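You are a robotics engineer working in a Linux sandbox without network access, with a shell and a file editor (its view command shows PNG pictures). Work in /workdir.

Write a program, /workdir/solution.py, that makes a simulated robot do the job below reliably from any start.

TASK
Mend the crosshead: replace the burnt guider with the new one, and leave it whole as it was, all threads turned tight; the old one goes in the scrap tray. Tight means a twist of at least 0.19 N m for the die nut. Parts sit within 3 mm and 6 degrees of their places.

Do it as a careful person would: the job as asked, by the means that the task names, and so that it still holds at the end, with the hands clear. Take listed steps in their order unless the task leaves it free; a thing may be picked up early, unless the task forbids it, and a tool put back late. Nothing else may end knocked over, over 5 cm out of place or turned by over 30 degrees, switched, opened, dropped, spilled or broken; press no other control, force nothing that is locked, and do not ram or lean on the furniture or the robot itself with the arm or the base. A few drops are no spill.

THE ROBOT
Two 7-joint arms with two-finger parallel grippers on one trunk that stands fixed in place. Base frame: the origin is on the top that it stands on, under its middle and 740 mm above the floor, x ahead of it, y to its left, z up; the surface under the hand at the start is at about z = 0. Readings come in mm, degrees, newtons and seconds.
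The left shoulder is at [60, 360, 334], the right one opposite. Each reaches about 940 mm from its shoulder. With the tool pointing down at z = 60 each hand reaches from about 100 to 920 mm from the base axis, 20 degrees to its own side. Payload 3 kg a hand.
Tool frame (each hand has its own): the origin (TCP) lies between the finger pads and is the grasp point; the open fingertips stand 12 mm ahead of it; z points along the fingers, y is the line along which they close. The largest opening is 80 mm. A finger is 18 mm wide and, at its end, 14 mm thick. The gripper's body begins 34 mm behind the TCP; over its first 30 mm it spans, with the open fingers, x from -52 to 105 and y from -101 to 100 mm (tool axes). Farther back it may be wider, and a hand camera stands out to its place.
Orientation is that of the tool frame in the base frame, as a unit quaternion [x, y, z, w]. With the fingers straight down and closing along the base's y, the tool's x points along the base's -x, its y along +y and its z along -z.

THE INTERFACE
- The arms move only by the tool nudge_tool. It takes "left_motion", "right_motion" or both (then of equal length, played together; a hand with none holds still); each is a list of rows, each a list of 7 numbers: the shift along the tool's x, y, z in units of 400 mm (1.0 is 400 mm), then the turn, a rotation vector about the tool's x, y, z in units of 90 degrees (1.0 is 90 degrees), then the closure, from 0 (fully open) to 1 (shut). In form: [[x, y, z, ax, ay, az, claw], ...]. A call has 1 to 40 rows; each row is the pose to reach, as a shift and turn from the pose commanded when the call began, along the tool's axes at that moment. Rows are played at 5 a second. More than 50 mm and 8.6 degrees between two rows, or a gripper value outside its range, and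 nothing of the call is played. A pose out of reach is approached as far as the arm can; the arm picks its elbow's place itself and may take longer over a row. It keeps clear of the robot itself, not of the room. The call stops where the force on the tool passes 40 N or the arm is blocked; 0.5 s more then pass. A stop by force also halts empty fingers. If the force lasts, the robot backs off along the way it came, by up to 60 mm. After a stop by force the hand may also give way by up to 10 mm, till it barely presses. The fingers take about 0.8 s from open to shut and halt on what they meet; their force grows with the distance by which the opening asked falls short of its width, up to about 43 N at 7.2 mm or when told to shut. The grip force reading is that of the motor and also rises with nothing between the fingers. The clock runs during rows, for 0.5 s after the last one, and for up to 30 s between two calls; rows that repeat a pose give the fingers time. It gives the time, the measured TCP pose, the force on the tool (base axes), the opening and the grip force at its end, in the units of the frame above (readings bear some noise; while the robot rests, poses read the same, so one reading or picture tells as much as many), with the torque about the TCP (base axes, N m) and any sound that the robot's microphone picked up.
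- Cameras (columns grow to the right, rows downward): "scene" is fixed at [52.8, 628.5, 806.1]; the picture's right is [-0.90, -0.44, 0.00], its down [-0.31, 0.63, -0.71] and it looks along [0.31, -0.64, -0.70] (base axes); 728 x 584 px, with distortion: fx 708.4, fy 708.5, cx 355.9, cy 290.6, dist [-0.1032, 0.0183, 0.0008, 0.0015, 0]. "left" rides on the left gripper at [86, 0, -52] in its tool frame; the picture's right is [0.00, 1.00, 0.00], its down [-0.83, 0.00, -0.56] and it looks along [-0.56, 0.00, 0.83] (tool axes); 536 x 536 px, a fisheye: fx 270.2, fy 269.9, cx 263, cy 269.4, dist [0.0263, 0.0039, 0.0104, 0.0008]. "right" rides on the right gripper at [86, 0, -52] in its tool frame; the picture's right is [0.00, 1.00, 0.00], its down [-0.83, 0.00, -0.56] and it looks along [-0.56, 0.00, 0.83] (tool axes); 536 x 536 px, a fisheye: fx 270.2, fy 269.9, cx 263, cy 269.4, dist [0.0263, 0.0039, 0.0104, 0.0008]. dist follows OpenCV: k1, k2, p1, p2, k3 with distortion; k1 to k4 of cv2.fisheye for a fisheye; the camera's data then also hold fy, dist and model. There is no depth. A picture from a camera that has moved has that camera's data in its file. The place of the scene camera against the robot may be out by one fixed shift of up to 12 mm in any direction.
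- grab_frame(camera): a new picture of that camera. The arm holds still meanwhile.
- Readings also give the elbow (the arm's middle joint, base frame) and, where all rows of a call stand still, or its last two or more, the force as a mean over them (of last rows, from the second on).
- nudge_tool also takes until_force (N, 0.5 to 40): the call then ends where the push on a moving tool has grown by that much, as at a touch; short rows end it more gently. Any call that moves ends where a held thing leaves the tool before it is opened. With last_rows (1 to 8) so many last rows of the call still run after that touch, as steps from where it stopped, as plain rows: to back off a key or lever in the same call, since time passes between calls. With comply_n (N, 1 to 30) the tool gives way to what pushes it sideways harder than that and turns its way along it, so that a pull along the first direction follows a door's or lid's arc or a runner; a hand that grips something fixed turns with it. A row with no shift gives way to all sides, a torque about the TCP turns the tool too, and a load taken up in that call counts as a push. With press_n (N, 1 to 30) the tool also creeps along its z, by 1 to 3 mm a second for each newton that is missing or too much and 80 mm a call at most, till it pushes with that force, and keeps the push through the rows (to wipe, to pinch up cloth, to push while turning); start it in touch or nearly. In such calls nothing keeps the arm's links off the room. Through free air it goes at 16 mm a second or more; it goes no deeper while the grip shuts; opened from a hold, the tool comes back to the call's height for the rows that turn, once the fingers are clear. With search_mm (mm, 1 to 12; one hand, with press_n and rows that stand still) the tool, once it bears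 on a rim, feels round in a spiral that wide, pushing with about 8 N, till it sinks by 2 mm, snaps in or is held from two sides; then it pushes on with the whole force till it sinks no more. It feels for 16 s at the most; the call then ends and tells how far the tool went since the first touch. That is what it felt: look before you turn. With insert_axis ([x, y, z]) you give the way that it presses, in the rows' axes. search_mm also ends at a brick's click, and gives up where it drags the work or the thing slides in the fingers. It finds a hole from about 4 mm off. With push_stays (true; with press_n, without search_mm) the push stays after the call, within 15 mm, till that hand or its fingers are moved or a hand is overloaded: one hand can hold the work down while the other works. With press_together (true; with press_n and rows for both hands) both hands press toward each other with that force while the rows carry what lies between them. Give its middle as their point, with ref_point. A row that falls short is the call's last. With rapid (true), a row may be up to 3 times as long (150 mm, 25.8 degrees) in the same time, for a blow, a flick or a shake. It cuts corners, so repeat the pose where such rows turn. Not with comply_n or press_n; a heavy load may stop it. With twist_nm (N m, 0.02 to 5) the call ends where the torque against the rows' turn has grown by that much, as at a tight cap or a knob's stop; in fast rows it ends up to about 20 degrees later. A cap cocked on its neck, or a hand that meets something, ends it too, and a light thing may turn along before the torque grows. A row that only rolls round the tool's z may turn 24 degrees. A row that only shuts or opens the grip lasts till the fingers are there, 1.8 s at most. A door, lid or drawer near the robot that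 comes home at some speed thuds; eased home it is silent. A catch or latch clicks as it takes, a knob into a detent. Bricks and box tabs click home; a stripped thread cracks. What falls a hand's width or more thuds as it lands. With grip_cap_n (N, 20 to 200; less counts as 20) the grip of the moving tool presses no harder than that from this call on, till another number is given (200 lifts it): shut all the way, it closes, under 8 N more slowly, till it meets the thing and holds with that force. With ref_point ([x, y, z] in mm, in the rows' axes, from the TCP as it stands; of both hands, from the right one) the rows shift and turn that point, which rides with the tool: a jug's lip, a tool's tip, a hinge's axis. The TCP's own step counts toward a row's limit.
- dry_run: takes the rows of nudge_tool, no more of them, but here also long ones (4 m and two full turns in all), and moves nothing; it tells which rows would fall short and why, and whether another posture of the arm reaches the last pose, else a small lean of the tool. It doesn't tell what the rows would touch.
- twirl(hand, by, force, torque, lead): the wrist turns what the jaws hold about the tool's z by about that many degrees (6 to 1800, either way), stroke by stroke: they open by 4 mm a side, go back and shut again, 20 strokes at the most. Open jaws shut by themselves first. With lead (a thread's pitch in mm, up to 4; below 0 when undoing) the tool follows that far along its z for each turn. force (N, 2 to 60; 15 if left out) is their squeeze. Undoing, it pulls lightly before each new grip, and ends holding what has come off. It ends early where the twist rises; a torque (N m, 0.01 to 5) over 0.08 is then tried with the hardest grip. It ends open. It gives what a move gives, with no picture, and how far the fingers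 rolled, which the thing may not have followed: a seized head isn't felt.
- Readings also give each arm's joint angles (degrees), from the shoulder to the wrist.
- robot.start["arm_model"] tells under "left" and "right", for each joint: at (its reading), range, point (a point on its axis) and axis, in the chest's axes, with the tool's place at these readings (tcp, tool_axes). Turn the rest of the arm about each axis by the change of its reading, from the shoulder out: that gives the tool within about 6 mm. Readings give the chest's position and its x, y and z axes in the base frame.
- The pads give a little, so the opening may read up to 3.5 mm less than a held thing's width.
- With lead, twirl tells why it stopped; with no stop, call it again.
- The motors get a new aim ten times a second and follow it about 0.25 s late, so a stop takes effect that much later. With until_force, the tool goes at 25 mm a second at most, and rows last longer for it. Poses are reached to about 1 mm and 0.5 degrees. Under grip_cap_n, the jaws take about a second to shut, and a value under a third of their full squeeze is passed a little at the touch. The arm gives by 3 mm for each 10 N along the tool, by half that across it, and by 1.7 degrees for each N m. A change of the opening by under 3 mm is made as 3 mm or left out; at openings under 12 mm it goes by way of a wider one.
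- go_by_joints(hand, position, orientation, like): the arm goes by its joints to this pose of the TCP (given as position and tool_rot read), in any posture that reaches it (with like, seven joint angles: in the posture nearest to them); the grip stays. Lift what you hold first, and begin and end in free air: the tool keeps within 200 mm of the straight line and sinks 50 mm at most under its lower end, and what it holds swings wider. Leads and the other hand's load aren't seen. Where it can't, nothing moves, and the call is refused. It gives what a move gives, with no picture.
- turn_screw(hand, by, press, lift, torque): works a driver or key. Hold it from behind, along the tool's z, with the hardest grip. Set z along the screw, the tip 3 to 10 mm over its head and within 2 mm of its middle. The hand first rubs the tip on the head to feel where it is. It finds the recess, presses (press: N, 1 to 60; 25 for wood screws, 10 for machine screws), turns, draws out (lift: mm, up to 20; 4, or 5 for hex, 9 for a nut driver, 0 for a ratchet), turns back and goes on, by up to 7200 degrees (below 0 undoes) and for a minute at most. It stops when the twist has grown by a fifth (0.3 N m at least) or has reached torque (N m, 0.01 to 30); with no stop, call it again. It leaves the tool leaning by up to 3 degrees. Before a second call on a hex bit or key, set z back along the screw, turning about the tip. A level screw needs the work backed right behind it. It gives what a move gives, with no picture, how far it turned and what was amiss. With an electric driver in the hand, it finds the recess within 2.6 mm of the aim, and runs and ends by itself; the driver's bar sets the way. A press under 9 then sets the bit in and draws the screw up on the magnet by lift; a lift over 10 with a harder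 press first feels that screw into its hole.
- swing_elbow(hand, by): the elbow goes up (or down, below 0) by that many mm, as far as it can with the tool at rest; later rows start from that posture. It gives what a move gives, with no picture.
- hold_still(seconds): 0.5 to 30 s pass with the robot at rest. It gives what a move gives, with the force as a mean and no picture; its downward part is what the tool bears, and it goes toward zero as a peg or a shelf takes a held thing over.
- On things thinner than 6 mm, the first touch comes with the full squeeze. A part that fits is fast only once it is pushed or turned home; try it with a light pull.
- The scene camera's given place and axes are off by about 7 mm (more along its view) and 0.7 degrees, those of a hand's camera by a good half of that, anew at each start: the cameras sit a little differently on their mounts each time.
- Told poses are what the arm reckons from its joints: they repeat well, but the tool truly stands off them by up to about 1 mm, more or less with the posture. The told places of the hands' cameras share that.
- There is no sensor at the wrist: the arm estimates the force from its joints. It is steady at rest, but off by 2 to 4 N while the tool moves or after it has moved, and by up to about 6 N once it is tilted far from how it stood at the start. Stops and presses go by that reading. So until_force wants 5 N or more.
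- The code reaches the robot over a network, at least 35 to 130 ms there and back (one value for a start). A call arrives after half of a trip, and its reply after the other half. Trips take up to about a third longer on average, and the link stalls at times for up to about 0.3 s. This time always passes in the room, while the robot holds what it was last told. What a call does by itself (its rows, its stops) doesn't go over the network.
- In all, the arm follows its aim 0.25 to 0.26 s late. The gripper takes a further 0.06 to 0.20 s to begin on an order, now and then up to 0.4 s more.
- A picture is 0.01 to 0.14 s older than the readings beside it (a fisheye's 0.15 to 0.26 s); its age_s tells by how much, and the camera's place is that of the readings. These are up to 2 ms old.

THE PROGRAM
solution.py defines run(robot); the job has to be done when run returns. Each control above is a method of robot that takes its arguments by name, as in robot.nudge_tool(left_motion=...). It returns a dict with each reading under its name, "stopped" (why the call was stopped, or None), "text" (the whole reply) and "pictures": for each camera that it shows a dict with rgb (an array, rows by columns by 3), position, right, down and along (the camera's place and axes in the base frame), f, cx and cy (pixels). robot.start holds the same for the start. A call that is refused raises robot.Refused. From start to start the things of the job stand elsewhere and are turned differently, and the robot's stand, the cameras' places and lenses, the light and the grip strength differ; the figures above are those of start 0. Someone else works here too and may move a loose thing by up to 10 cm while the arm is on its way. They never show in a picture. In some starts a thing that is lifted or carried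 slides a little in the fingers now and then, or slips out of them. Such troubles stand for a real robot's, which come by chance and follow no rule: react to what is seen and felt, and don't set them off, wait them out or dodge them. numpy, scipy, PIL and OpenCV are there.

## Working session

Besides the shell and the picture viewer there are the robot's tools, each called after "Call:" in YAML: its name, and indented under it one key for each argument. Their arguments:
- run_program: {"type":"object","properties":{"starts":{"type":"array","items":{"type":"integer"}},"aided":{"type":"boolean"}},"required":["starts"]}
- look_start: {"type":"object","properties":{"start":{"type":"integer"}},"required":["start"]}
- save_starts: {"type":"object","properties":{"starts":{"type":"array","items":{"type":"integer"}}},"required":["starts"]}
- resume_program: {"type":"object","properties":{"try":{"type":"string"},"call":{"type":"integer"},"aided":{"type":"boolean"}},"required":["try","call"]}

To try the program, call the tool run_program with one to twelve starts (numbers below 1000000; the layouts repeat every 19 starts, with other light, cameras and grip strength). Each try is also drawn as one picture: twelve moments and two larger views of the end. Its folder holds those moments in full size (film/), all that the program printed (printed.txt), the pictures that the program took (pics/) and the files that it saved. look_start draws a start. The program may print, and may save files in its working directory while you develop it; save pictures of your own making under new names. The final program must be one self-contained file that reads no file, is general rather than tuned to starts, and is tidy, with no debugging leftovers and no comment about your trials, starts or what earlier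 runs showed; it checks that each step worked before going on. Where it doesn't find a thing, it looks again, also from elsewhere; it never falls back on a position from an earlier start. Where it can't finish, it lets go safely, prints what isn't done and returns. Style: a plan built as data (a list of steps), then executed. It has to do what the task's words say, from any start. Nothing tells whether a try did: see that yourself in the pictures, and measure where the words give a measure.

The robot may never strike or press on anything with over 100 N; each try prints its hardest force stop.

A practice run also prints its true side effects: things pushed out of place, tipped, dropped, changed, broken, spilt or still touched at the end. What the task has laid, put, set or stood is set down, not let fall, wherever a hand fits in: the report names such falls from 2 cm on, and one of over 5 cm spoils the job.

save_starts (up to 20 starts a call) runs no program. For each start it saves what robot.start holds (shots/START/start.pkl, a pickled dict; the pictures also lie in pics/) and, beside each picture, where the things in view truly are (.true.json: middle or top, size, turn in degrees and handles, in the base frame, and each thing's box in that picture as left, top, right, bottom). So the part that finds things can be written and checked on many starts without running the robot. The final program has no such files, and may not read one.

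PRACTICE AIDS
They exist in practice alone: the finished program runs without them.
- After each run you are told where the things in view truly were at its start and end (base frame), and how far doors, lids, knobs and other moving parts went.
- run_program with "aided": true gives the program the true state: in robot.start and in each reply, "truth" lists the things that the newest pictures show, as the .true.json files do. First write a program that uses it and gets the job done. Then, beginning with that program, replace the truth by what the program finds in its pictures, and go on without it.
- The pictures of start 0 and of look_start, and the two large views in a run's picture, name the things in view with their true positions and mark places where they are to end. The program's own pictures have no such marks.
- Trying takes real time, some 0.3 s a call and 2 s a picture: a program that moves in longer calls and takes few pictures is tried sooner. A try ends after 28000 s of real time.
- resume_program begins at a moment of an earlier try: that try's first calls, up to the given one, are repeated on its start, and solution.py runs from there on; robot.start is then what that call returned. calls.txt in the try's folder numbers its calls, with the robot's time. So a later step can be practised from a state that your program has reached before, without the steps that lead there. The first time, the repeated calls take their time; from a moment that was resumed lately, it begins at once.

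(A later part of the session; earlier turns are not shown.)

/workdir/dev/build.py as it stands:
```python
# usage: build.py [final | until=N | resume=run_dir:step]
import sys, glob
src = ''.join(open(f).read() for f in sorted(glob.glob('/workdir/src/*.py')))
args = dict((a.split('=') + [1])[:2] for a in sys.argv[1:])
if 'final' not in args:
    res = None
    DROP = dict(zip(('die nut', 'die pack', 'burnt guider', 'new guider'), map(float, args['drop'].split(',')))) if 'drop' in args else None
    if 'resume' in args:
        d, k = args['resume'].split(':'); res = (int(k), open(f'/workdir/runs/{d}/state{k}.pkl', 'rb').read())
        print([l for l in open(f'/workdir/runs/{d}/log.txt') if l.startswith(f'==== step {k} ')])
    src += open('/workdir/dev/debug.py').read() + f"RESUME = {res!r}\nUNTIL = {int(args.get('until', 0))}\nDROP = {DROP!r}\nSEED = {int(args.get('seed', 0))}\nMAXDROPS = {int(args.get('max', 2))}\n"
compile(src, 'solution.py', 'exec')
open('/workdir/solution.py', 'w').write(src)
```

```bash
cd /workdir; sed -n 346,660p src/e_job.py; cat dev/debug.py
```

```text
        self.lower_onto(NUT, pose.shifted(self.sight_head(view).at - self.bench.head.at))
        self.hand.shut_on(NUT.grip_width, **options)

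    def regrip_nut(self, by):
        self.hand.open_to(NUT.grip_width + 10)
        self.hand.roll(by)
        self.hand.shut_on(NUT.grip_width)

    def unscrew(self):
        """Turn the nut back till a light pull lifts it; gives how it is then held."""
        hand, bench = self.hand, self.bench
        self.grip_nut(hand.easy_yaw(bench.head.at) - STROKE / 2, grip_cap_n=200)
        start, turned = hand.pose.yaw, 0
        for _ in range(16):
            hand.roll(STROKE, THREAD_PITCH * STROKE / 360, turn_step=15)
            turned += hand.pose.yaw - start
            if not bench.nut_tight or turned > 360 * THREAD_TURNS:
                rest = hand.pose
                if not hand.move(rest.shifted(UP * 9), until_force=12):
                    bench.nut_tight = False
                    return Pose(UP * (NUT.seat - rest.at[2]))
                hand.move(rest)
            self.regrip_nut(start - hand.pose.yaw)
        raise GiveUp('the die nut does not come off its thread')

    def take(self, part):
        """Grip a part, on the crosshead or loose, and lift it clear."""
        hand, bench = self.hand, self.bench
        if hand.part is part:
            return
        fitted = part in bench.fitted
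        if fitted and part is NUT:
            held = self.unscrew()
        else:
            grasp = self.come_over_fitted(part) if fitted else self.come_over_loose(part)
            self.lower_onto(part, grasp.hand)
            hand.shut_on(grip_width(part, grasp.held), grip_cap_n=200)
            held = grasp.held
        hand.part, hand.held = part, held
        if fitted:
            bench.fitted.remove(part)
            hand.move(self.hover(hand.pose, bench.stack_top() + 10), step=15)
        else:
            del bench.loose[part]
            hand.move(self.hover(hand.pose), step=25)

    # ---- putting down

    def let_go(self, level):
        """Open the fingers and rise till they are above the level."""
        self.hand.open_to(self.hand.sensed('grip_width') + 14)
        self.hand.move(self.hover(self.hand.pose, level), step=25)

    def landings(self, spots):
        """Ways to put the held part on one of the spots, as its place and the hand's pose.

        It is stood upright if that can be done, else laid on its side, else leant so far that it comes to lie.
        """
        shape, held = self.hand.part.shape, self.hand.held
        for pitch in [held.pitch] if held.yaw else np.copysign((0, 90, 105, 120), held.pitch):
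            height = shape.height / 2 * abs(np.cos(np.radians(pitch))) + shape.radius * abs(np.sin(np.radians(pitch)))
            for spot in spots:
                place = Pose(spot + UP * height, 0, pitch)
                if pose := self.placing(place):
                    yield place, pose

    def put_down(self, place, yaw):
        """Lower the held part from above a place till it rests there, and let go of it."""
        hand, part, floor = self.hand, self.hand.part, self.bench.ground(place.at)
        pose = above_floor(hand.holding(place, yaw), floor)
        hand.move(pose.shifted(UP * (SAG + 4)), step=25)
        hand.move(pose.shifted(-UP * 3), step=3, until_force=6)
        if hand.pose.at[2] > pose.at[2] + 6:
            raise Trouble(f'the {part.name} met something on its way down')
        load = hand.pose.carrying(hand.held)
        middle = np.append(part.middle(load)[:2], floor + (part.shape.radius if place.pitch else part.shape.height / 2))
        self.bench.loose[part] = part.posed(middle, load.yaw + 180 * (place.pitch < 0), 90 if place.pitch else 0)
        self.let_go(SAFE_LEVEL + 1)

    def free_spots(self):
        """Places on the bare mat where a part is in nobody's way, the handiest first, none close to an earlier one."""
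        bench = self.bench
        spots = grid(np.arange(140, 560, 20), np.arange(-340, 340, 20), [0])
        room = np.min([solid.distance(spots + UP * 3) for solid in bench.solids()], axis=0)
        visited = [pose.to_base(UP * along) for pose in (bench.head, bench.tray, *bench.loose.values()) if pose
                   for along in (0, 110)] + self.used_spots
        apart = np.min([np.linalg.norm(spots[:, :2] - at[:2], axis=1) for at in visited], axis=0)
        reach = np.linalg.norm(spots[:, :2] - self.hand.shoulder, axis=1)
        cost = (np.linalg.norm(spots - bench.head.at, axis=1) + 8 * np.maximum(150 - apart, 0)
                + 8 * np.maximum(85 - room, 0) + 4 * np.maximum(abs(reach - 490) - 170, 0)
                + 4 * np.maximum(300 - np.linalg.norm(spots[:, :2] - self.other.shoulder, axis=1), 0))
        cost[room < 55] = np.inf
        chosen = []
        while cost.min() < np.inf and len(chosen) < 15:
            chosen.append(spots[cost.argmin()])
            cost[np.linalg.norm(spots - chosen[-1], axis=1) < 60] = np.inf
        return chosen

    def is_bare(self, view, at):
        """Whether the picture shows nothing but mat around this point."""
        points = np.vstack([circle(radius, 0, radius, at)[0] for radius in (10, 20, 30, 40, 50)])
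        points = points[~view.blind(points) & ~behind(self.bench.solids() + self.hand.load(), 5)(view, points)]
        return len(points) < 10 or view.read(view.colours['mat'], points).mean() > 0.9

    def park(self):
        """Put the held part on a free place of the bench."""
        for place, pose in self.landings(self.free_spots()):
            view = self.look_from(self.hover(pose))
            if not place.pitch:
                self.sight_load(view)
            if self.is_bare(view, place.at):
                self.used_spots.append(place.at)
                return self.put_down(place, pose.yaw)
            self.find_containers([view])
        raise GiveUp(f'there is no place for the {self.hand.part.name}')

    # ---- steps

    def set_aside(self, piece):
        """Take a part off the crosshead and stand it on the bench."""
        part = self.bench.unit(piece)
        if part not in self.bench.loose:
            self.take(part)
            self.park()

    def sight_tray(self, view):
        """Whether the picture shows the tray about where it is entered."""
        bench, expected = self.bench, self.bench.tray
        tray, score = find_slab([view], TRAY, 'red', behind(self.hand.load()), expected, around=expected.at, extent=(200, 200))
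        bench.tray = tray if score > 0.5 else None
        return score > 0.5 and np.linalg.norm(tray.at - expected.at) < 12

    def in_tray(self, part):
        bench = self.bench
        return part in bench.loose and bench.ground(part.middle(bench.loose[part])) == TRAY_FLOOR

    def scrap(self, part):
        """Put a part in the scrap tray."""
        hand, bench = self.hand, self.bench
        if self.in_tray(part):
            return
        if not bench.tray:
            self.find_containers([self.look_from(lookout) for lookout in LOOKOUTS[:4]])
        if not bench.tray:
            raise Trouble('the scrap tray is nowhere to be seen')
        self.take(part)
        expected = bench.tray
        place, pose = next(self.landings(expected.to_base(grid((0, -20, 20), (0, -15, 15), [TRAY_FLOOR]))), (None, None))
        if not place:
            self.park()
            raise Trouble(f'the {part.name} cannot be brought into the scrap tray as it is held')
        view = self.look_from(self.hover(pose, SAFE_LEVEL + 30))
        if not place.pitch:
            self.sight_load(view)
        if not self.sight_tray(view):
            raise Trouble('the scrap tray is not where it was')
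        self.put_down(place.shifted(bench.tray.at - expected.at), pose.yaw)
        view = hand.look()
        self.find_containers([view])
        if not (self.confirm(part, view) and self.in_tray(part)):
            raise Trouble(f'the {part.name} is not seen in the scrap tray')

    def insert(self, part):
        """Lower the held part onto its seat, feeling for the way in if it meets a rim, and let go of it."""
        hand, bench = self.hand, self.bench
        place = Pose(part.middle(bench.seat(part)))
        pose = None if hand.held.yaw else self.placing(place)
        if not pose:
            self.park()
            raise Trouble(f'the {part.name} cannot be brought to its seat as it is held')
        above = bench.stack_top() + SAG - part.seat
        view = self.look_from(pose.shifted(UP * above))
        self.sight_load(view)
        pose = hand.holding(place.shifted(self.sight_head(view).at - bench.head.at), pose.yaw)
        hand.align(pose.shifted(UP * (above - SAG + 8)))
        hand.move(pose.shifted(-UP * 3), step=4, until_force=7)
        if hand.pose.at[2] > pose.at[2] + 2:
            hand.play([hand.row()] * 2, press_n=10, search_mm=3, insert_axis=list(-UP @ hand.tool_axes))
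        if hand.pose.at[2] > pose.at[2] + 6:
            hand.move(at_height(hand.pose, pose.at[2] + above), step=15)
            raise Trouble(f'the {part.name} does not go down on its seat')
        bench.fitted.append(part)
        self.let_go(bench.stack_top() + 15)

    def check_seat(self, part):
        """Make sure that a part sits in its place; one that stands proud is taken up again."""
        bench = self.bench
        rise = self.height_on_head(part, self.look_at_head())
        if rise is None:
            bench.fitted.remove(part)
            bench.missing[part] = bench.head.at
        elif rise > 2.2:
            bench.nut_tight = False
            self.take(part)
        else:
            return
        raise Trouble(f'the {part.name} does not sit in its place')

    def fit(self, piece):
        """Put a part in its place on the crosshead, unless it has gone there with the carrier."""
        part = self.bench.unit(piece)
        if piece in part.pieces[1:]:
            return
        if part not in self.bench.fitted:
            self.take(part)
            self.insert(part)
        self.check_seat(part)

    def twist_home(self, idle):
        """Turn the gripped nut on in small steps; tell whether it then bears a firm twist beyond the idle reading."""
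        twists = []
        while len(twists) < 3 or (len(twists) < 9 and np.mean(twists[-3:]) < TWIST_AIM):
            self.hand.roll(-1.5, turn_step=0.75)
            twists.append(self.hand.sensed('moment')[2] - idle)
        return np.mean(twists[-3:]) > TWIST_LEAST

    def tighten(self):
        """Run the nut down its thread and turn it tight."""
        hand, bench = self.hand, self.bench
        if NUT not in bench.fitted:
            self.fit(NUT)
        start, idle = hand.easy_yaw(bench.head.at) + STROKE / 2, []
        self.grip_nut(start, grip_cap_n=28)
        for stroke in range(1, 14):
            near_end = stroke * STROKE > 360 * THREAD_TURNS - 60
            idle.append(hand.sensed('moment')[2])
            if not hand.roll(-STROKE, -THREAD_PITCH * STROKE / 360, 8 if near_end else 15, twist_nm=0.33):
                idle.append(hand.sensed('moment')[2])
            elif self.twist_home(np.median(idle)):
                bench.nut_tight = True
                self.let_go(bench.stack_top() + 15)
                if hand.cracked:
                    raise GiveUp('the thread of the die nut has cracked')
                return self.check_seat(NUT)
            self.regrip_nut(start - hand.pose.yaw)
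        raise GiveUp('the die nut does not get tight')

    def withdraw(self):
        """Lift the hand well clear."""
        self.hand.move(at_height(self.hand.pose, 330))

    # ---- mishaps

    def unload(self):
        """After a slip the part counts as missing; whatever the fingers still hold of it is set down by feel."""
        hand, bench = self.hand, self.bench
        bench.missing[hand.part], hand.gripped = hand.pose.at, 0
        hand.play([hand.row()] * 4)
        if hand.sensed('grip_width') > 8:
            bench.missing[hand.part] = spot = self.free_spots()[0]
            pose = Pose(spot + UP * 14, hand.easy_yaw(spot))
            self.travel(pose.shifted(UP * 130))
            hand.move(pose, step=4, until_force=6)
        self.let_go(SAFE_LEVEL + 1)

    def recover(self, trouble):
        """Get clear after a mishap, and find whatever is missing."""
        hand, bench = self.hand, self.bench
        if isinstance(trouble, Dropped):
            self.unload()
        elif not hand.part:
            self.let_go(SAFE_LEVEL + 1)
        while bench.missing:
            self.retrieve(next(iter(bench.missing)))

    def abandon(self):
        """Put down what the hand holds and get clear."""
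        for step in (self.park if self.hand.part else lambda: self.let_go(SAFE_LEVEL + 1), self.withdraw):
            try:
                step()
            except (Trouble, GiveUp) as reason:
                print(f'While stopping: {reason}.')


PLAN = [
    ('find the crosshead', Job.survey),
    ('measure the crosshead', Job.calibrate),
    ('unscrew the die nut and set it aside', Job.set_aside, NUT),
    ('take off the pressure ring', Job.set_aside, RING),
    ('take off the die', Job.set_aside, DIE),
    ('take off the die carrier', Job.set_aside, CARRIER),
    ('put the burnt guider in the scrap tray', Job.scrap, BURNT),
    ('fit the new guider', Job.fit, NEW),
    ('fit the die carrier', Job.fit, CARRIER),
    ('fit the die', Job.fit, DIE),
    ('fit the pressure ring', Job.fit, RING),
    ('put on the die nut', Job.fit, NUT),
    ('tighten the die nut', Job.tighten),
    ('withdraw', Job.withdraw),
]


def carry_out(job, step, arguments):
    trouble = None
    for _ in range(8):
        try:
            if trouble:
                job.recover(trouble)
            return step(job, *arguments)
        except Trouble as caught:
            print(f'Trying again: {caught}.')
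            trouble = caught
    raise GiveUp(str(trouble))


def run(robot):
    job = Job(robot)
    for number, (_, step, *arguments) in enumerate(PLAN):
        try:
            carry_out(job, step, arguments)
        except GiveUp as reason:
            job.abandon()
            print(f'Stopped: {reason}. Not done: {"; ".join(entry[0] for entry in PLAN[number:])}.')
            return
    print('The crosshead is mended.')


# ======== development wrapper (not part of the final program)
import pickle as _pk, time as _tm, sys as _sys, traceback as _tb, copy as _cp
np.set_printoptions(suppress=True, precision=1, linewidth=220)
_LOG = open('log.txt', 'w'); _S = {'n': 0, 'truth': {}, 'job': None, 'calls': 0}
def log(*a): print(*a, file=_LOG, flush=True)
def _tr(rep):
    for t in rep.get('truth', []) or []:
        o = _S['truth'].get(t['name']); _S['truth'][t['name']] = t
        if 'centre' in t and (not o or np.abs(np.subtract(o['centre'], t['centre'])).max() > 1 or abs(o['tilt'] - t['tilt']) > 1):
            _S.setdefault('ch', []).append(f"{t['name']} {[int(v) for v in t['centre']]} y{t['yaw']:.0f} t{t['tilt']}")
    if _S.get('ch'): log('      T', '; '.join(_S['ch'])); _S['ch'] = []
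class _Spy:
    def __init__(s, r): s.r, s.start, s.Refused = r, r.start, r.Refused; _tr(r.start)
    def __getattr__(s, name):
        def call(**kw):
            j = _S['job']
            if DROP and name == 'nudge_tool' and 'right_motion' in kw:
                rng = _S.setdefault('rng', np.random.default_rng(int(s.r.start['pictures']['right']['rgb'].sum()) + SEED))
                if not j.hand.part: _S['due'] = None
                elif _S.get('due') is None: _S['due'] = int(rng.integers(1, 34)) if rng.random() < DROP.get(j.hand.part.name, 0) and _S.setdefault('nd', 0) < MAXDROPS else 10 ** 6
                if j.hand.part and _S['due'] < len(kw['right_motion']) and 'press_n' not in kw:
                    rows = [list(r) for r in kw['right_motion']]; k = _S['due']; _S['nd'] += 1; _S['due'] = 10 ** 6
                    rows = (rows + rows[-1:] * 3)[:min(k + 3, 40)]
                    for r in rows[k:]: r[6] = max(0, 1 - (j.hand.gripped + 5) / 80)
                    s.r.nudge_tool(right_motion=rows); _S['calls'] += 1
                    kw = dict(right_motion=[[0] * 6 + [1]] * 4); log('!! FORCED DROP', j.hand.part.name, 'row', k, 'in', _S['stack'])
                elif j.hand.part: _S['due'] = max(0, _S['due'] - len(kw['right_motion']))
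            rep = getattr(s.r, name)(**kw); _S['calls'] += 1
            if name == 'grab_frame': _S['n'] += 1; log(f"  #{_S['calls']} picture {_S['n']}")
            elif name == 'dry_run':
                if 'fall short' in rep['text']: _S['dry'] = _S.get('dry', 0) + 1
            else:
                if _S.get('dry'): log('   dry runs short:', _S.pop('dry'))
                h = 'left' if 'left_motion' in kw or kw.get('hand') == 'left' else 'right'
                M = Rotation.from_quat(rep[h + '_tool_rot']).as_matrix() @ FLIP
                opt = {k: v for k, v in kw.items() if 'motion' not in k and k != 'insert_axis'}
                extra = [x for x in rep['text'].split('\n') if not x.startswith(('t:', 'left_', 'right_', 'chest', 'stop')) and 'joints allow' not in x and 'head pan' not in x]
                log(f"  #{_S['calls']} {h[0]} t{rep['t']} n{len(kw.get(h + '_motion', []))} {opt or ''} p{rep[h + '_position']} y{np.degrees(np.arctan2(-M[0,1], M[1,1])):.0f} p{np.degrees(np.arctan2(-M[2,0], M[2,2])):.1f} F{rep[h + '_contact_force']} Mz{rep[h + '_moment'][2]} w{rep[h + '_grip_width']} f{rep[h + '_finger_force']} q7 {rep[h + '_joint angles'][6]}", (rep['stopped'] or '')[:130], extra or '')
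            _tr(rep)
            return rep
        return call
def _fmt(v):
    if isinstance(v, Pose): return f'P({v.at} y{v.yaw:.0f} p{v.pitch:.1f})'
    if isinstance(v, Part): return v.name
    if isinstance(v, Finder): return v.part.name
    if isinstance(v, Fit): return f'Fit({v.values} m{v.match:.2f})'
    if isinstance(v, Grasp): return f'G({_fmt(v.hand)} o{v.opening} held {_fmt(v.held)})'
    if isinstance(v, tuple): return ' '.join(map(_fmt, v))
    if isinstance(v, (float, np.floating)): return f'{v:.2f}'
    return str(v) if isinstance(v, (np.ndarray, str, int, bool, np.bool_, Exception)) or v is None else ''
def _wrap(owner, name, pre=False):
    f = owner[name] if isinstance(owner, dict) else getattr(owner, name)
    def g(*a, **k):
        if pre and name != 'travel': log('>>', name, _fmt(a))
        _S.setdefault('stack', []).append(name)
        try: r = f(*a, **k)
        finally: _S['stack'].pop()
        if not pre: log('   ', name, _fmt(a), '->', _fmt(r))
        return r
    owner.__setitem__(name, g) if isinstance(owner, dict) else setattr(owner, name, g)
_fs = fit_shape
def fit_shape(views, shape, *a, **k):
    r = _fs(views, shape, *a, **k)
    top = (_S.get('stack') or [''])[-1]
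    if top in ('sight_head', 'height_on_head') or (top == 'fit_load' and a[1][2] < 1):
        if top != 'fit_load': log('       fit', top, _fmt(r))
        v = views[0]; key = (_S['n'])
        if _S.get('key') != key: _S['key'] = key; _S['im'] = cv2.resize(v.data['rgb'][:, :, ::-1], None, fx=2, fy=2, interpolation=cv2.INTER_CUBIC); _S['best'] = None
        if top != 'height_on_head' or _S['best'] is None:
            P = r.pose.to_base(shape.edges(r.pose.to_own(v.eye))[0]); P = P[~v.blind(P)]
            for u in v.project(P): cv2.circle(_S['im'], tuple(np.round(((u + .5) * 2 - .5) * 4).astype(int)), 3, (0, 255, 255) if top == 'sight_head' else (255, 0, 255), -1, cv2.LINE_AA, 2)
            if top == 'height_on_head': _S['best'] = 1
            cv2.imwrite(f'fit{key:02d}.jpg', _S['im'])
    return r
for _n in ('find_slab', 'fit_head', 'fit_load'): _wrap(globals(), _n)
_wrap(Finder, 'anywhere'); _near = Finder.near
def _near2(self, g):
    r = _near(self, g)
    if (_S.get('stack') or [''])[-1] != 'anywhere': log('    near', self.part.name, _fmt(r))
    return r
Finder.near = _near2
for _n in ('sight_head', 'height_on_head', 'choose_grasp', 'placing', 'is_bare', 'twist_home'):
    if hasattr(Job, _n): _wrap(Job, _n)
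for _n in ('recover', 'search', 'take', 'retrieve', 'park', 'insert', 'travel', 'unload'):
    if hasattr(Job, _n): _wrap(Job, _n, True)
_look = Hand.look
def _look2(self):
    v = _look(self); j = _S['job']
    _pk.dump(dict(pic=v.data, hand=(v.hand.at, v.hand.yaw, v.hand.pitch), opening=v.opening, mount=self.mount, state=_state(j), truth=_S['truth']), open(f"view{_S['n']:02d}.pkl", 'wb'))
    return v
Hand.look = _look2
def _P(p): return p and (p.at, p.yaw, p.pitch)
def _state(j):
    b = j.bench
    return dict(head=_P(b.head), tray=_P(b.tray), holder=_P(b.holder), leaflet=_P(b.leaflet), fitted=[p.name for p in b.fitted], loose={p.name: _P(q) for p, q in b.loose.items()},
                tight=b.nut_tight, stack=b.stack.name, part=j.hand.part and j.hand.part.name, held=_P(j.hand.held), mount=j.hand.mount, opening=j.hand.opening, gripped=j.hand.gripped)
def _restore(j, s):
    U = lambda p: p and Pose(*p); N = {p.name: p for p in (NUT, RING, DIE, CARRIER, CORE, PACK, BURNT, NEW)}; b = j.bench
    b.head, b.tray, b.holder, b.leaflet = (U(s[k]) for k in ('head', 'tray', 'holder', 'leaflet'))
    b.fitted = [N[n] for n in s['fitted']]; b.loose = {N[n]: U(p) for n, p in s['loose'].items()}; b.nut_tight = s['tight']; b.stack = N[s['stack']]
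    j.hand.gripped = s.get('gripped', 0)
    j.hand.part, j.hand.held, j.hand.mount, j.hand.opening = N.get(s['part']), U(s['held']), s['mount'], s['opening']
_co = carry_out
def carry_out(job, step, arguments):
    _S['job'] = job
    if RESUME and not _S.get('resumed'): _S['resumed'] = 1; _restore(job, _pk.loads(RESUME[1]))
    k = [i for i, e in enumerate(_FULL) if e[1] is step and list(e[2:]) == list(arguments)][0]
    log(f"==== step {k} {_FULL[k][0]} (after call {_S['calls']}, t {job.hand.reading['t']})")
    _pk.dump(_state(job), open(f'state{k}.pkl', 'wb'))
    return _co(job, step, arguments)
_FULL = list(PLAN)
_print = print
def print(*a, **k):
    if not str(a[0]).startswith('Trying') or 'file' in k: _print(*(x[:110] if isinstance(x, str) and 'file' not in k else x for x in a), **k)
    if 'file' not in k: _print('!!', *a, file=_LOG, flush=True)
_run = run
def run(robot):
    if RESUME: PLAN[:] = PLAN[RESUME[0]:]
    if UNTIL: PLAN[:] = [e for e in PLAN if _FULL.index(e) < UNTIL]
    try: _run(_Spy(robot))
    except Exception as e: log(_tb.format_exc()); print('CRASH', repr(e)[:150], [(f.name, f.lineno) for f in _tb.extract_tb(e.__traceback__)][-2:])
    print('cpu', round(_tm.process_time()), 'calls', _S['calls'], 'pics', _S['n'])
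```

```bash
cd /workdir; cut -c1-220 runs/022_start101/log.txt | grep -v "^       fit" | head -90; python dev/build.py resume=021_start109:8
```

```text
      T new guider [255, 100, 99] y-24 t0; die carrier [255, 100, 103] y-90 t0; crosshead die [255, 100, 130] y-90 t0; pressure ring [255, 99, 139] y-90 t0; die nut [454, 262, 36] y-13 t180; burnt guider [357, -44, 29] y
==== step 11 put on the die nut (after call 0, t 227.6)
>> take  die nut
    choose_grasp  die nut P([455.9 261.6  72. ] y0 p180.0) -> G(P([455.9 261.6  50. ] y150 p30.0) o80 held P([-11.    0.   19.1] y0 p150.0))
  #3 r t231.6 n11  p[455.7, 262.3, 96.9] y150 p30.1 F[-0.1, -0.7, 0.2] Mz0.15 w79.7 f0.0 q7 -58.8  
  #4 picture 1
    near die nut P([455.5 262.2  72. ] y0 p180.0) 0.57
  #5 r t232.8 n2  p[455.8, 262.2, 97.1] y150 p30.1 F[0.0, -1.0, 0.3] Mz0.13 w79.7 f0.0 q7 -59.0  
  #6 r t235.4 n3 {'until_force': 8} p[455.1, 262.0, 49.6] y150 p30.1 F[-1.5, -0.4, 0.6] Mz0.24 w79.7 f0.0 q7 -57.4  
  #7 r t237.1 n1 {'grip_cap_n': 200} p[455.0, 261.9, 49.6] y150 p30.1 F[-0.7, -1.1, 0.8] Mz0.27 w51.8 f27.9 q7 -57.3  
  #8 r t238.6 n5  p[454.9, 261.8, 130.7] y150 p30.1 F[-0.1, 0.3, -4.6] Mz0.02 w51.8 f27.9 q7 -60.1  
      T die nut [455, 262, 117] y-13 t180
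>> insert  die nut
    placing  P([255.9 100.3 123. ] y0 p0.0) -> None
>> park 
    placing  P([400. 200.  36.] y0 p0.0) -> None
    placing  P([340. 260.  36.] y0 p0.0) -> None
    placing  P([420. 100.  36.] y0 p0.0) -> None
    placing  P([ 340. -200.   36.] y0 p0.0) -> None
    placing  P([ 420. -180.   36.] y0 p0.0) -> None
    placing  P([140.   0.  36.] y0 p0.0) -> None
    placing  P([ 400. -240.   36.] y0 p0.0) -> None
    placing  P([ 480. -220.   36.] y0 p0.0) -> None
    placing  P([280. 260.  36.] y0 p0.0) -> None
    placing  P([ 380. -300.   36.] y0 p0.0) -> None
    placing  P([ 460. -280.   36.] y0 p0.0) -> None
    placing  P([ 540. -240.   36.] y0 p0.0) -> None
    placing  P([400. 260.  36.] y0 p0.0) -> None
    placing  P([ 440. -340.   36.] y0 p0.0) -> None
    placing  P([ 520. -300.   36.] y0 p0.0) -> None
    placing  P([400. 200.  26.] y0 p90.0) -> None
    placing  P([340. 260.  26.] y0 p90.0) -> None
    placing  P([420. 100.  26.] y0 p90.0) -> None
    placing  P([ 340. -200.   26.] y0 p90.0) -> None
    placing  P([ 420. -180.   26.] y0 p90.0) -> None
    placing  P([140.   0.  26.] y0 p90.0) -> None
    placing  P([ 400. -240.   26.] y0 p90.0) -> None
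    placing  P([ 480. -220.   26.] y0 p90.0) -> None
    placing  P([280. 260.  26.] y0 p90.0) -> None
    placing  P([ 380. -300.   26.] y0 p90.0) -> None
    placing  P([ 460. -280.   26.] y0 p90.0) -> None
    placing  P([ 540. -240.   26.] y0 p90.0) -> None
    placing  P([400. 260.  26.] y0 p90.0) -> None
    placing  P([ 440. -340.   26.] y0 p90.0) -> None
    placing  P([ 520. -300.   26.] y0 p90.0) -> None
    placing  P([400.  200.   34.4] y0 p105.0) -> None
    placing  P([340.  260.   34.4] y0 p105.0) -> None
    placing  P([420.  100.   34.4] y0 p105.0) -> None
    placing  P([ 340.  -200.    34.4] y0 p105.0) -> None
    placing  P([ 420.  -180.    34.4] y0 p105.0) -> None
    placing  P([140.    0.   34.4] y0 p105.0) -> None
    placing  P([ 400.  -240.    34.4] y0 p105.0) -> None
    placing  P([ 480.  -220.    34.4] y0 p105.0) -> None
    placing  P([280.  260.   34.4] y0 p105.0) -> None
    placing  P([ 380.  -300.    34.4] y0 p105.0) -> None
    placing  P([ 460.  -280.    34.4] y0 p105.0) -> None
    placing  P([ 540.  -240.    34.4] y0 p105.0) -> None
    placing  P([400.  260.   34.4] y0 p105.0) -> None
    placing  P([ 440.  -340.    34.4] y0 p105.0) -> None
    placing  P([ 520.  -300.    34.4] y0 p105.0) -> None
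    placing  P([400.  200.   40.5] y0 p120.0) -> P([406.1 210.5  47.5] y240 p-30.0)
  #11 r t244.0 n19  p[406.3, 211.0, 129.3] y-120 p-29.9 F[-0.6, -3.1, -3.5] Mz-0.01 w51.8 f27.9 q7 -165.6  
      T die nut [400, 200, 123] y92 t120
  #12 picture 2
    is_bare   [400.  200.   40.5] -> True
  #13 r t245.5 n4  p[406.6, 209.9, 71.0] y-120 p-30.0 F[-1.0, -1.5, -2.3] Mz0.05 w51.8 f27.9 q7 -166.0  
      T die nut [401, 199, 64] y92 t120
  #14 r t248.1 n10 {'until_force': 6} p[406.4, 210.7, 46.4] y-120 p-30.2 F[0.6, -1.0, 2.5] Mz0.1 w51.8 f27.6 q7 -166.8  
      T die nut [400, 200, 40] y92 t120
  #15 r t249.6 n1  p[406.4, 210.6, 46.4] y-120 p-30.2 F[-0.5, -1.7, 2.5] Mz0.14 w65.9 f0.1 q7 -166.8  
      T die nut [411, 215, 26] y150 t90
  #16 r t251.0 n4  p[405.3, 210.8, 98.0] y-120 p-30.1 F[-0.7, -1.4, 1.4] Mz0.01 w65.9 f0.0 q7 -166.2  
!! Trying again: the die nut cannot be brought to its seat as it is held.
>> recover  the die nut cannot be brought to its seat as it is held
  #17 r t252.1 n1  p[405.2, 210.8, 97.8] y-120 p-30.2 F[-0.7, -1.5, 1.3] Mz0.0 w79.7 f0.1 q7 -166.2  
  #18 r t253.1 n2  p[405.2, 210.7, 99.8] y-120 p-30.1 F[-1.0, -2.0, 0.2] Mz0.01 w79.7 f0.0 q7 -166.2  
>> take  die nut
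    choose_grasp  die nut P([418.2 231.4  26. ] y240 p90.0) -> G(P([392.8 186.9  26. ] y240 p25.0) o80 held P([-46.4  -0.  -21.6] y0 p65.0))
  #21 r t255.8 n10  p[393.5, 186.8, 95.9] y-120 p24.9 F[1.0, 1.7, 0.9] Mz0.11 w79.7 f0.0 q7 -126.8  
  #22 picture 3
    near die nut P([421.1 229.5  26. ] y239 p90.0) 0.33
!! Trying again: the die nut is not where it was.
>> recover  the die nut is not where it was
  #23 r t256.8 n1  p[393.4, 186.8, 95.8] y-120 p24.9 F[1.1, 1.6, 1.0] Mz0.12 w79.7 f0.0 q7 -126.8  
  #24 r t257.8 n2  p[393.4, 186.8, 95.8] y-120 p24.9 F[1.0, 1.8, 1.0] Mz0.1 w79.7 f0.0 q7 -126.8  
>> retrieve  die nut
>> search   [418.2 231.4  26. ]
  #26 r t265.8 n37  p[417.5, 231.1, 220.1] y-26 p0.1 F[0.7, -1.2, -0.9] Mz0.13 w79.7 f0.1 q7 91.1  
  #27 picture 4
  #29 r t269.2 n14  p[418.1, 231.7, 220.1] y59 p0.3 F[-0.2, -0.8, 0.4] Mz-0.01 w79.7 f0.0 q7 11.8  
['==== step 8 fit the die carrier (after call 141, t 289.6)\n']
```

Call:
resume_program:
  try: "021_start109"
  call: 141
  aided: true

```text
start 109: the program ran to its end; ended at 696 s after 181 calls; force stops 0; side effects: none; picture: runs/023_start109/film.png
truly, at the start (base frame, mm): new guider middle [427.0, 66.0, 25.0], turned -155.0 degrees; crosshead die middle [305.0, 150.0, 130.0], turned -90.0 degrees; pressure ring middle [305.0, 150.0, 139.0], turned -90.0 degrees; die nut middle [305.0, 150.0, 115.0], turned -90.0 degrees; scrap top [364.0, -118.0, 4.0], turned -60.0 degrees; leaflet middle [605.0, 119.0, 133.0], turned -82.0 degrees
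truly, at the end (base frame, mm): new guider middle [305.0, 150.0, 99.0], turned -137.0 degrees; die carrier middle [305.0, 150.0, 103.0], turned -142.0 degrees; crosshead die middle [253.0, 43.0, 13.0], turned -18.0 degrees; pressure ring middle [501.0, 55.0, 19.0], turned 11.0 degrees; die nut middle [160.0, 59.0, 36.0], turned -56.0 degrees; burnt guider middle [363.0, -119.0, 29.0], turned -135.0 degrees; scrap top [364.0, -118.0, 4.0], turned -60.0 degrees; scrap tray middle [364.0, -118.0, 18.0], turned -60.0 degrees; leaflet middle [605.0, 119.0, 133.0], turned -82.0 degrees
Stopped: the crosshead die cannot be gripped where it seems to be. Not done: fit the die; fit the pressure rin
cpu 129 calls 181 pics 40
```

```bash
cd /workdir; cut -c1-200 runs/023_start109/log.txt | grep -v "^       fit" | grep -v "placing.*None" | grep -v "  #" | head -120
```

```text
      T new guider [305, 150, 99] y-140 t0; die carrier [293, 90, 31] y-85 t90; crosshead die [152, -4, 13] y18 t90; pressure ring [501, 55, 19] y11 t90; die nut [160, 59, 36] y-56 t0; leaflet [605, 1
==== step 8 fit the die carrier (after call 0, t 289.7)
>> take  die carrier
    choose_grasp  die carrier P([310.3  92.3  30.5] y185 p90.0) -> G(P([292.7  87.8  36.8] y95 p-25.0) o64.0 held P([  0. -18.  -7.] y90 p90.0))
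    near die carrier P([310.   93.2  30.5] y185 p90.0) 0.70
      T die carrier [292, 89, 102] y-85 t90
>> insert  die carrier
>> park 
    placing  P([ 480. -220.   19.] y0 p90.0) -> P([ 480. -220.   26.] y60 p0.0)
      T die carrier [479, -221, 103] y-120 t90
      T burnt guider [363, -119, 29] y-135 t0
    is_bare   [ 480. -220.   19.] -> True
      T die carrier [480, -220, 44] y-120 t90
      T die carrier [479, -222, 19] y-120 t90
      T die carrier [480, -220, 19] y-120 t90
!! Trying again: the die carrier cannot be brought to its seat as it is held.
>> recover  the die carrier cannot be brought to its seat as it is held
>> take  die carrier
    choose_grasp  die carrier P([ 495.7 -229.2   19. ] y150 p90.0) -> G(P([ 468.1 -213.5   19. ] y150 p25.0) o66 held P([-28.8  -0.  -13.4] y0 p65.0))
    near die carrier P([ 494.9 -227.8   19. ] y150 p90.0) 0.69
      T die carrier [482, -219, 101] y-120 t89
>> insert  die carrier
    placing  P([305.4 150.1 103. ] y0 p0.0) -> P([305.4 150.1 116.7] y90 p-65.0)
      T die carrier [304, 149, 159] y-134 t2
    fit_load  die carrier P([-28.8  -0.  -13.4] y0 p65.0) True -> Fit([-1.6 -0.4  0.   5.3] m0.39)
    fit_load  die carrier P([-28.8  -0.  -13.4] y0 p65.0) False -> Fit([-3.3 -0.4 -0.1 -6.8] m0.53)
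!! Trying again: the die carrier does not sit in the fingers as it should.
>> recover  the die carrier does not sit in the fingers as it should
>> unload 
      T die carrier [361, 6, 137] y-149 t63
      T die carrier [361, 5, 23] y-153 t69
      T die carrier [361, 13, 19] y-174 t90
>> retrieve  die carrier
>> search   [360.  20.   0.]
    find_slab   red  P([ 364.2 -118.2    0. ] y-60 p0.0) -> P([ 365.4 -117.4    0. ] y-60 p0.0) 0.74
    find_slab   white  P([256.  -54.9   0. ] y-90 p0.0) -> P([256.1 -52.3   0. ] y-90 p0.0) 0.75
    find_slab   red  P([ 365.4 -117.4    0. ] y-60 p0.0) -> P([ 363.9 -118.7    0. ] y-60 p0.0) 0.70
    find_slab   white  P([256.1 -52.3   0. ] y-90 p0.0) -> P([256.3 -52.2   0. ] y-90 p0.0) 0.75
    anywhere die carrier -> P([363.   -3.9  19. ] y96 p90.0) 0.64
>> take  die carrier
    choose_grasp  die carrier P([363.   -3.9  19. ] y96 p90.0) -> G(P([359.9  27.6  19. ] y96 p25.0) o66 held P([-28.8   0.  -13.4] y0 p65.0))
    near die carrier P([363.3  -3.7  19. ] y96 p90.0) 0.64
      T die carrier [361, 12, 100] y-175 t89
>> insert  die carrier
    placing  P([305.4 150.1 103. ] y0 p0.0) -> P([305.4 150.1 116.7] y90 p-65.0)
      T die carrier [305, 151, 158] y-134 t2
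    fit_load  die carrier P([-28.8   0.  -13.4] y0 p65.0) True -> Fit([-2.3  0.4 -0.  -1.7] m0.48)
    fit_load  die carrier P([-28.8   0.  -13.4] y0 p65.0) False -> Fit([-1.1  0.2 -1.8 -0.3] m0.59)
    sight_head   -> P([305.3 149.8   0. ] y-0 p0.0)
      T die carrier [305, 151, 150] y-134 t2
      T die carrier [305, 151, 108] y-134 t3
      T new guider [305, 149, 99] y-140 t3; die carrier [305, 146, 106] y-134 t12
      T new guider [305, 150, 99] y-137 t0; die carrier [305, 150, 103] y-142 t0
    sight_head   -> P([305.6 149.9   0. ] y-0 p0.0)
    height_on_head  die carrier  -> 0.19
==== step 9 fit the die (after call 68, t 424.9)
>> take  crosshead die
    choose_grasp  crosshead die P([157.5 -19.   13. ] y109 p90.0) -> G(P([151.9  -2.9  16.2] y109 p-25.0) o54 held P([-16.8   0.    4.3] y0 p115.0))
    near crosshead die P([158.3 -21.1  13. ] y110 p90.0) 0.49
      T crosshead die [152, -3, 94] y21 t90
>> insert  crosshead die
>> park 
    placing  P([360.  20.  13.] y0 p90.0) -> P([360.   20.   16.2] y105 p-25.0)
      T crosshead die [253, 42, 13] y-16 t92
!! Trying again: the crosshead die has slipped from the fingers.
>> recover  the crosshead die has slipped from the fingers
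>> unload 
      T crosshead die [253, 43, 13] y-18 t90
>> retrieve  crosshead die
>> search   [339.3  17.5  97.8]
    find_slab   red  P([ 363.9 -118.7    0. ] y-60 p0.0) -> P([ 363.3 -118.7    0. ] y-60 p0.0) 0.66
    find_slab   white  P([256.3 -52.2   0. ] y-90 p0.0) -> P([255.6 -46.5   0. ] y-90 p0.0) 0.73
    find_slab   red  P([ 363.3 -118.7    0. ] y-60 p0.0) -> P([ 363.9 -118.6    0. ] y-60 p0.0) 0.69
    find_slab   white  P([255.6 -46.5   0. ] y-90 p0.0) -> P([256.2 -45.9   0. ] y-90 p0.0) 0.72
    anywhere crosshead die -> P([258.3  59.5  13. ] y252 p90.0) 0.61
>> take  crosshead die
    choose_grasp  crosshead die P([258.3  59.5  13. ] y252 p90.0) -> None
!! Trying again: the crosshead die cannot be gripped where it seems to be.
>> recover  the crosshead die cannot be gripped where it seems to be
>> retrieve  crosshead die
>> search   [258.3  59.5  13. ]
    find_slab   red  P([ 363.9 -118.6    0. ] y-60 p0.0) -> P([ 364.2 -119.7    0. ] y-60 p0.0) 0.63
    find_slab   white  P([256.2 -45.9   0. ] y-90 p0.0) -> P([255.  -46.1   0. ] y-90 p0.0) 0.68
    find_slab   red  P([ 364.2 -119.7    0. ] y-60 p0.0) -> P([ 364.  -119.5    0. ] y-60 p0.0) 0.67
    find_slab   white  P([255.  -46.1   0. ] y-90 p0.0) -> P([255.4 -45.5   0. ] y-90 p0.0) 0.67
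    anywhere crosshead die -> P([258.   59.5  13. ] y253 p90.0) 0.62
>> take  crosshead die
    choose_grasp  crosshead die P([258.   59.5  13. ] y253 p90.0) -> None
!! Trying again: the crosshead die cannot be gripped where it seems to be.
>> recover  the crosshead die cannot be gripped where it seems to be
>> retrieve  crosshead die
>> search   [258.   59.5  13. ]
    find_slab   red  P([ 364.  -119.5    0. ] y-60 p0.0) -> P([ 364.6 -119.5    0. ] y-60 p0.0) 0.61
    find_slab   white  P([255.4 -45.5   0. ] y-90 p0.0) -> P([254.8 -52.2   0. ] y-90 p0.0) 0.70
    find_slab   red  P([ 364.6 -119.5    0. ] y-60 p0.0) -> P([ 364.3 -119.6    0. ] y-60 p0.0) 0.65
    find_slab   white  P([254.8 -52.2   0. ] y-90 p0.0) -> P([255.6 -52.3   0. ] y-90 p0.0) 0.69
    anywhere crosshead die -> P([258.7  59.4  13. ] y252 p90.0) 0.65
>> take  crosshead die
    choose_grasp  crosshead die P([258.7  59.4  13. ] y252 p90.0) -> None
!! Trying again: the crosshead die cannot be gripped where it seems to be.
>> recover  the crosshead die cannot be gripped where it seems to be
>> retrieve  crosshead die
>> search   [258.7  59.4  13. ]
    find_slab   red  P([ 364.3 -119.6    0. ] y-60 p0.0) -> P([ 364.5 -119.5    0. ] y-60 p0.0) 0.63
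    find_slab   white  P([255.6 -52.3   0. ] y-90 p0.0) -> P([255.  -52.3   0. ] y-90 p0.0) 0.69
    find_slab   red  P([ 364.5 -119.5    0. ] y-60 p0.0) -> P([ 364.2 -119.7    0. ] y-60 p0.0) 0.66
    find_slab   white  P([255.  -52.3   0. ] y-90 p0.0) -> P([255.4 -52.2   0. ] y-90 p0.0) 0.67
    anywhere crosshead die -> P([258.6  59.5  13. ] y252 p90.0) 0.65
>> take  crosshead die
    choose_grasp  crosshead die P([258.6  59.5  13. ] y252 p90.0) -> None
!! Trying again: the crosshead die cannot be gripped where it seems to be.
>> recover  the crosshead die cannot be gripped where it seems to be
>> retrieve  crosshead die
>> search   [258.6  59.5  13. ]
    find_slab   red  P([ 364.2 -119.7    0. ] y-60 p0.0) -> P([ 365.5 -119.5    0. ] y-60 p0.0) 0.65
    find_slab   white  P([255.4 -52.2   0. ] y-90 p0.0) -> P([255.1 -52.4   0. ] y-90 p0.0) 0.67
    find_slab   red  P([ 365.5 -119.5    0. ] y-60 p0.0) -> P([ 364.6 -119.3    0. ] y-59 p0.0) 0.65
    find_slab   white  P([255.1 -52.4   0. ] y-90 p0.0) -> P([255.5 -52.2   0. ] y-90 p0.0) 0.68
    anywhere crosshead die -> P([259.2  59.2  13. ] y250 p90.0) 0.65
>> take  crosshead die
```

View /workdir/runs/023_start109/film.png

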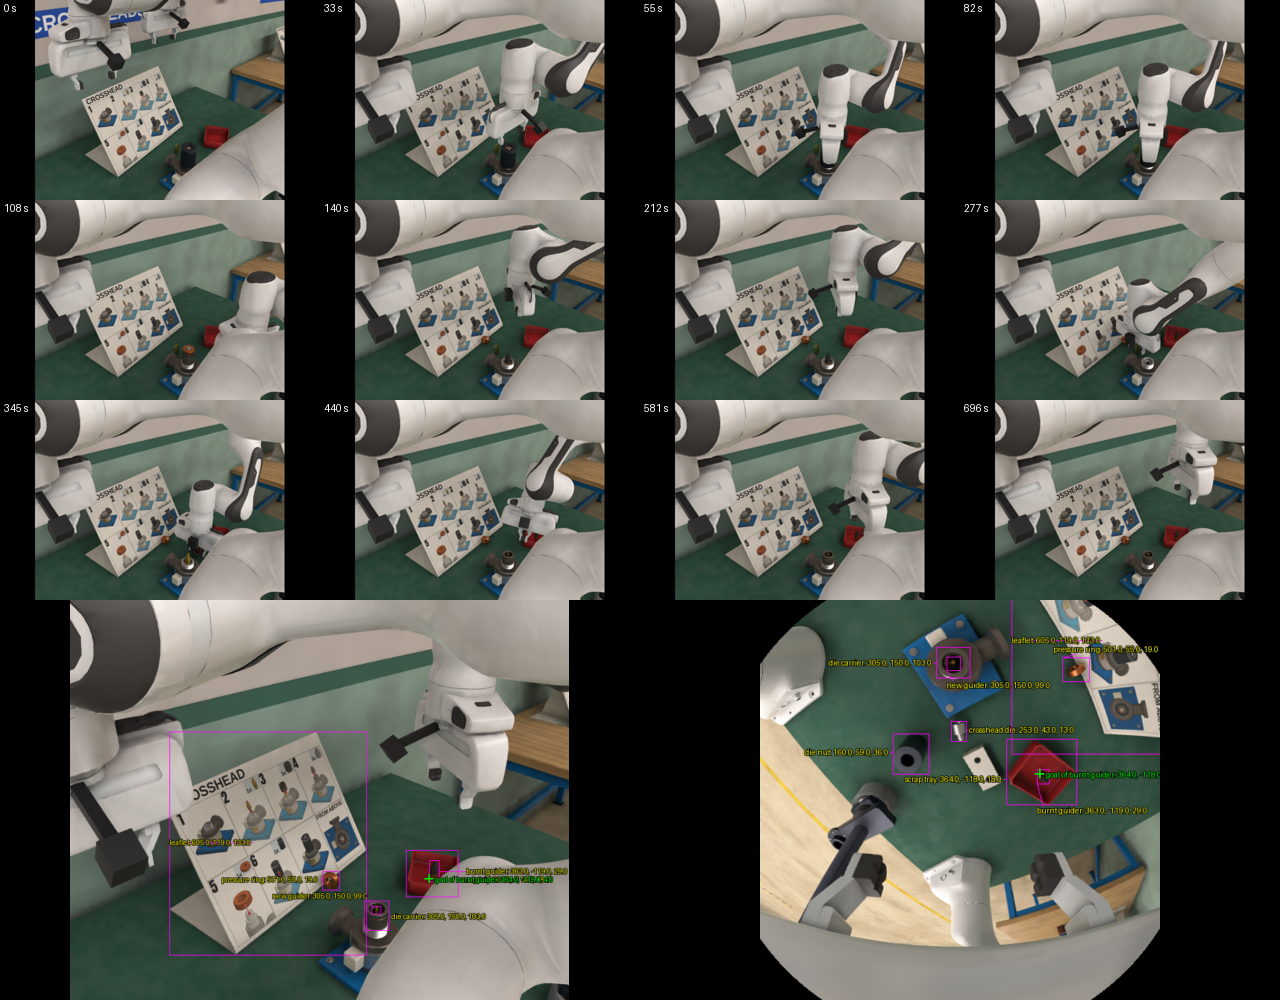

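```bash
cd /workdir; grep -n "does not sit in the fingers" -A 14 runs/023_start109/log.txt | cut -c1-260 | head -30; grep -n "==== step 9" -A 26 runs/023_start109/log.txt | cut -c1-260 | grep -v "placing.*None"; grep -n "==== step 9" -A 60 runs/023_start109/log.txt | cut -c1-260 | grep -v "placing.*None" | tail -22
```

```text
49:!! Trying again: the die carrier does not sit in the fingers as it should.
50:>> recover  the die carrier does not sit in the fingers as it should
51->> unload 
52-  #31 r t333.7 n4  p[304.0, 148.9, 175.3] y90 p-64.7 F[2.9, -0.7, -1.2] Mz0.39 w37.6 f26.3 q7 -178.1  
53-  #33 r t338.1 n15  p[359.4, 20.0, 143.8] y97 p-0.2 F[0.5, -0.3, -2.6] Mz0.04 w37.6 f27.2 q7 -35.3  
54-      T die carrier [361, 6, 137] y-149 t63
55-  #34 r t345.0 n34 {'until_force': 6} p[359.2, 20.1, 28.1] y97 p-0.0 F[-0.2, 0.2, -2.9] Mz0.01 w37.5 f26.9 q7 -19.5 stopped in row 32 (right hand): the force on the tool changed by as much as was asked; the commanded pose now lies on the row's li 
56-      T die carrier [361, 5, 23] y-153 t69
57-  #35 r t346.0 n1  p[359.8, 20.7, 28.4] y97 p-0.0 F[-0.1, 0.2, -1.3] Mz0.07 w51.5 f0.1 q7 -19.5  
58-      T die carrier [361, 13, 19] y-174 t90
59-  #36 r t347.4 n4  p[359.3, 20.0, 92.4] y97 p0.1 F[0.4, 0.4, -0.2] Mz0.19 w51.5 f0.0 q7 -26.6  
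60->> retrieve  die carrier
61->> search   [360.  20.   0.]
62-  #38 r t352.6 n22  p[361.0, 19.8, 220.2] y-33 p0.4 F[-0.6, 0.3, -0.8] Mz0.07 w51.5 f0.0 q7 83.7  
63-  #39 picture 5
64-  #41 r t356.3 n14  p[360.6, 20.0, 220.5] y52 p0.3 F[0.7, 1.4, -1.9] Mz-0.03 w51.5 f0.0 q7 -0.6  
111:==== step 9 fit the die (after call 68, t 424.9)
112->> take  crosshead die
113-    choose_grasp  crosshead die P([157.5 -19.   13. ] y109 p90.0) -> G(P([151.9  -2.9  16.2] y109 p-25.0) o54 held P([-16.8   0.    4.3] y0 p115.0))
114-  #71 r t428.6 n9  p[152.6, -2.8, 94.3] y109 p-15.2 F[0.7, -0.4, -0.8] Mz0.27 w54.6 f0.1 q7 -93.7  
115-  #72 picture 12
116-    near crosshead die P([158.3 -21.1  13. ] y110 p90.0) 0.49
117-  #73 r t430.1 n3  p[152.5, -5.1, 96.0] y110 p-24.8 F[1.0, 0.0, -1.1] Mz0.22 w54.6 f0.1 q7 -133.0  
118-  #74 r t434.1 n3 {'until_force': 8} p[152.8, -4.6, 16.1] y110 p-25.1 F[0.4, -0.1, 0.1] Mz0.11 w54.6 f0.1 q7 -169.2  
119-  #75 r t435.3 n1 {'grip_cap_n': 200} p[152.8, -4.6, 16.2] y110 p-25.2 F[0.3, 0.0, 0.4] Mz0.11 w25.5 f26.7 q7 -169.2  
120-  #76 r t437.0 n5  p[152.2, -4.9, 97.0] y110 p-25.2 F[0.7, -0.4, -1.2] Mz0.28 w25.5 f27.3 q7 -132.8  
121-      T crosshead die [152, -3, 94] y21 t90
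122->> insert  crosshead die
124->> park 
150->> retrieve  crosshead die
151->> search   [339.3  17.5  97.8]
152-  #84 r t447.5 n21  p[338.8, 17.5, 219.6] y-31 p-0.2 F[0.0, 0.0, -0.3] Mz-0.07 w14.0 f0.0 q7 86.7  
153-  #85 picture 13
154-  #87 r t451.1 n14  p[339.5, 16.8, 220.3] y53 p0.1 F[0.1, 0.5, -1.7] Mz0.14 w14.0 f0.0 q7 2.4  
155-  #88 picture 14
156-    find_slab   red  P([ 363.9 -118.7    0. ] y-60 p0.0) -> P([ 363.3 -118.7    0. ] y-60 p0.0) 0.66
157-    find_slab   white  P([256.3 -52.2   0. ] y-90 p0.0) -> P([255.6 -46.5   0. ] y-90 p0.0) 0.73
158-  #90 r t457.3 n15  p[339.4, 18.2, 220.5] y143 p0.2 F[0.7, 0.7, -0.7] Mz0.07 w14.0 f0.0 q7 -87.3  
159-  #91 picture 15
160-  #93 r t461.0 n14  p[339.2, 17.5, 219.7] y-132 p0.4 F[1.0, 0.4, -0.6] Mz0.24 w14.0 f0.1 q7 -171.7  
161-  #94 picture 16
162-    find_slab   red  P([ 363.3 -118.7    0. ] y-60 p0.0) -> P([ 363.9 -118.6    0. ] y-60 p0.0) 0.69
163-    find_slab   white  P([255.6 -46.5   0. ] y-90 p0.0) -> P([256.2 -45.9   0. ] y-90 p0.0) 0.72
164-    anywhere crosshead die -> P([258.3  59.5  13. ] y252 p90.0) 0.61
165->> take  crosshead die
166-    choose_grasp  crosshead die P([258.3  59.5  13. ] y252 p90.0) -> None
167-!! Trying again: the crosshead die cannot be gripped where it seems to be.
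168->> recover  the crosshead die cannot be gripped where it seems to be
169-  #95 r t473.8 n1  p[339.2, 17.5, 219.6] y-132 p0.4 F[0.9, 0.4, -0.7] Mz0.23 w28.1 f0.2 q7 -171.7  
170-  #96 r t474.8 n2  p[339.2, 17.5, 219.7] y-132 p0.4 F[0.9, 0.5, -0.6] Mz0.23 w28.1 f0.1 q7 -171.7  
171->> retrieve  crosshead die
```

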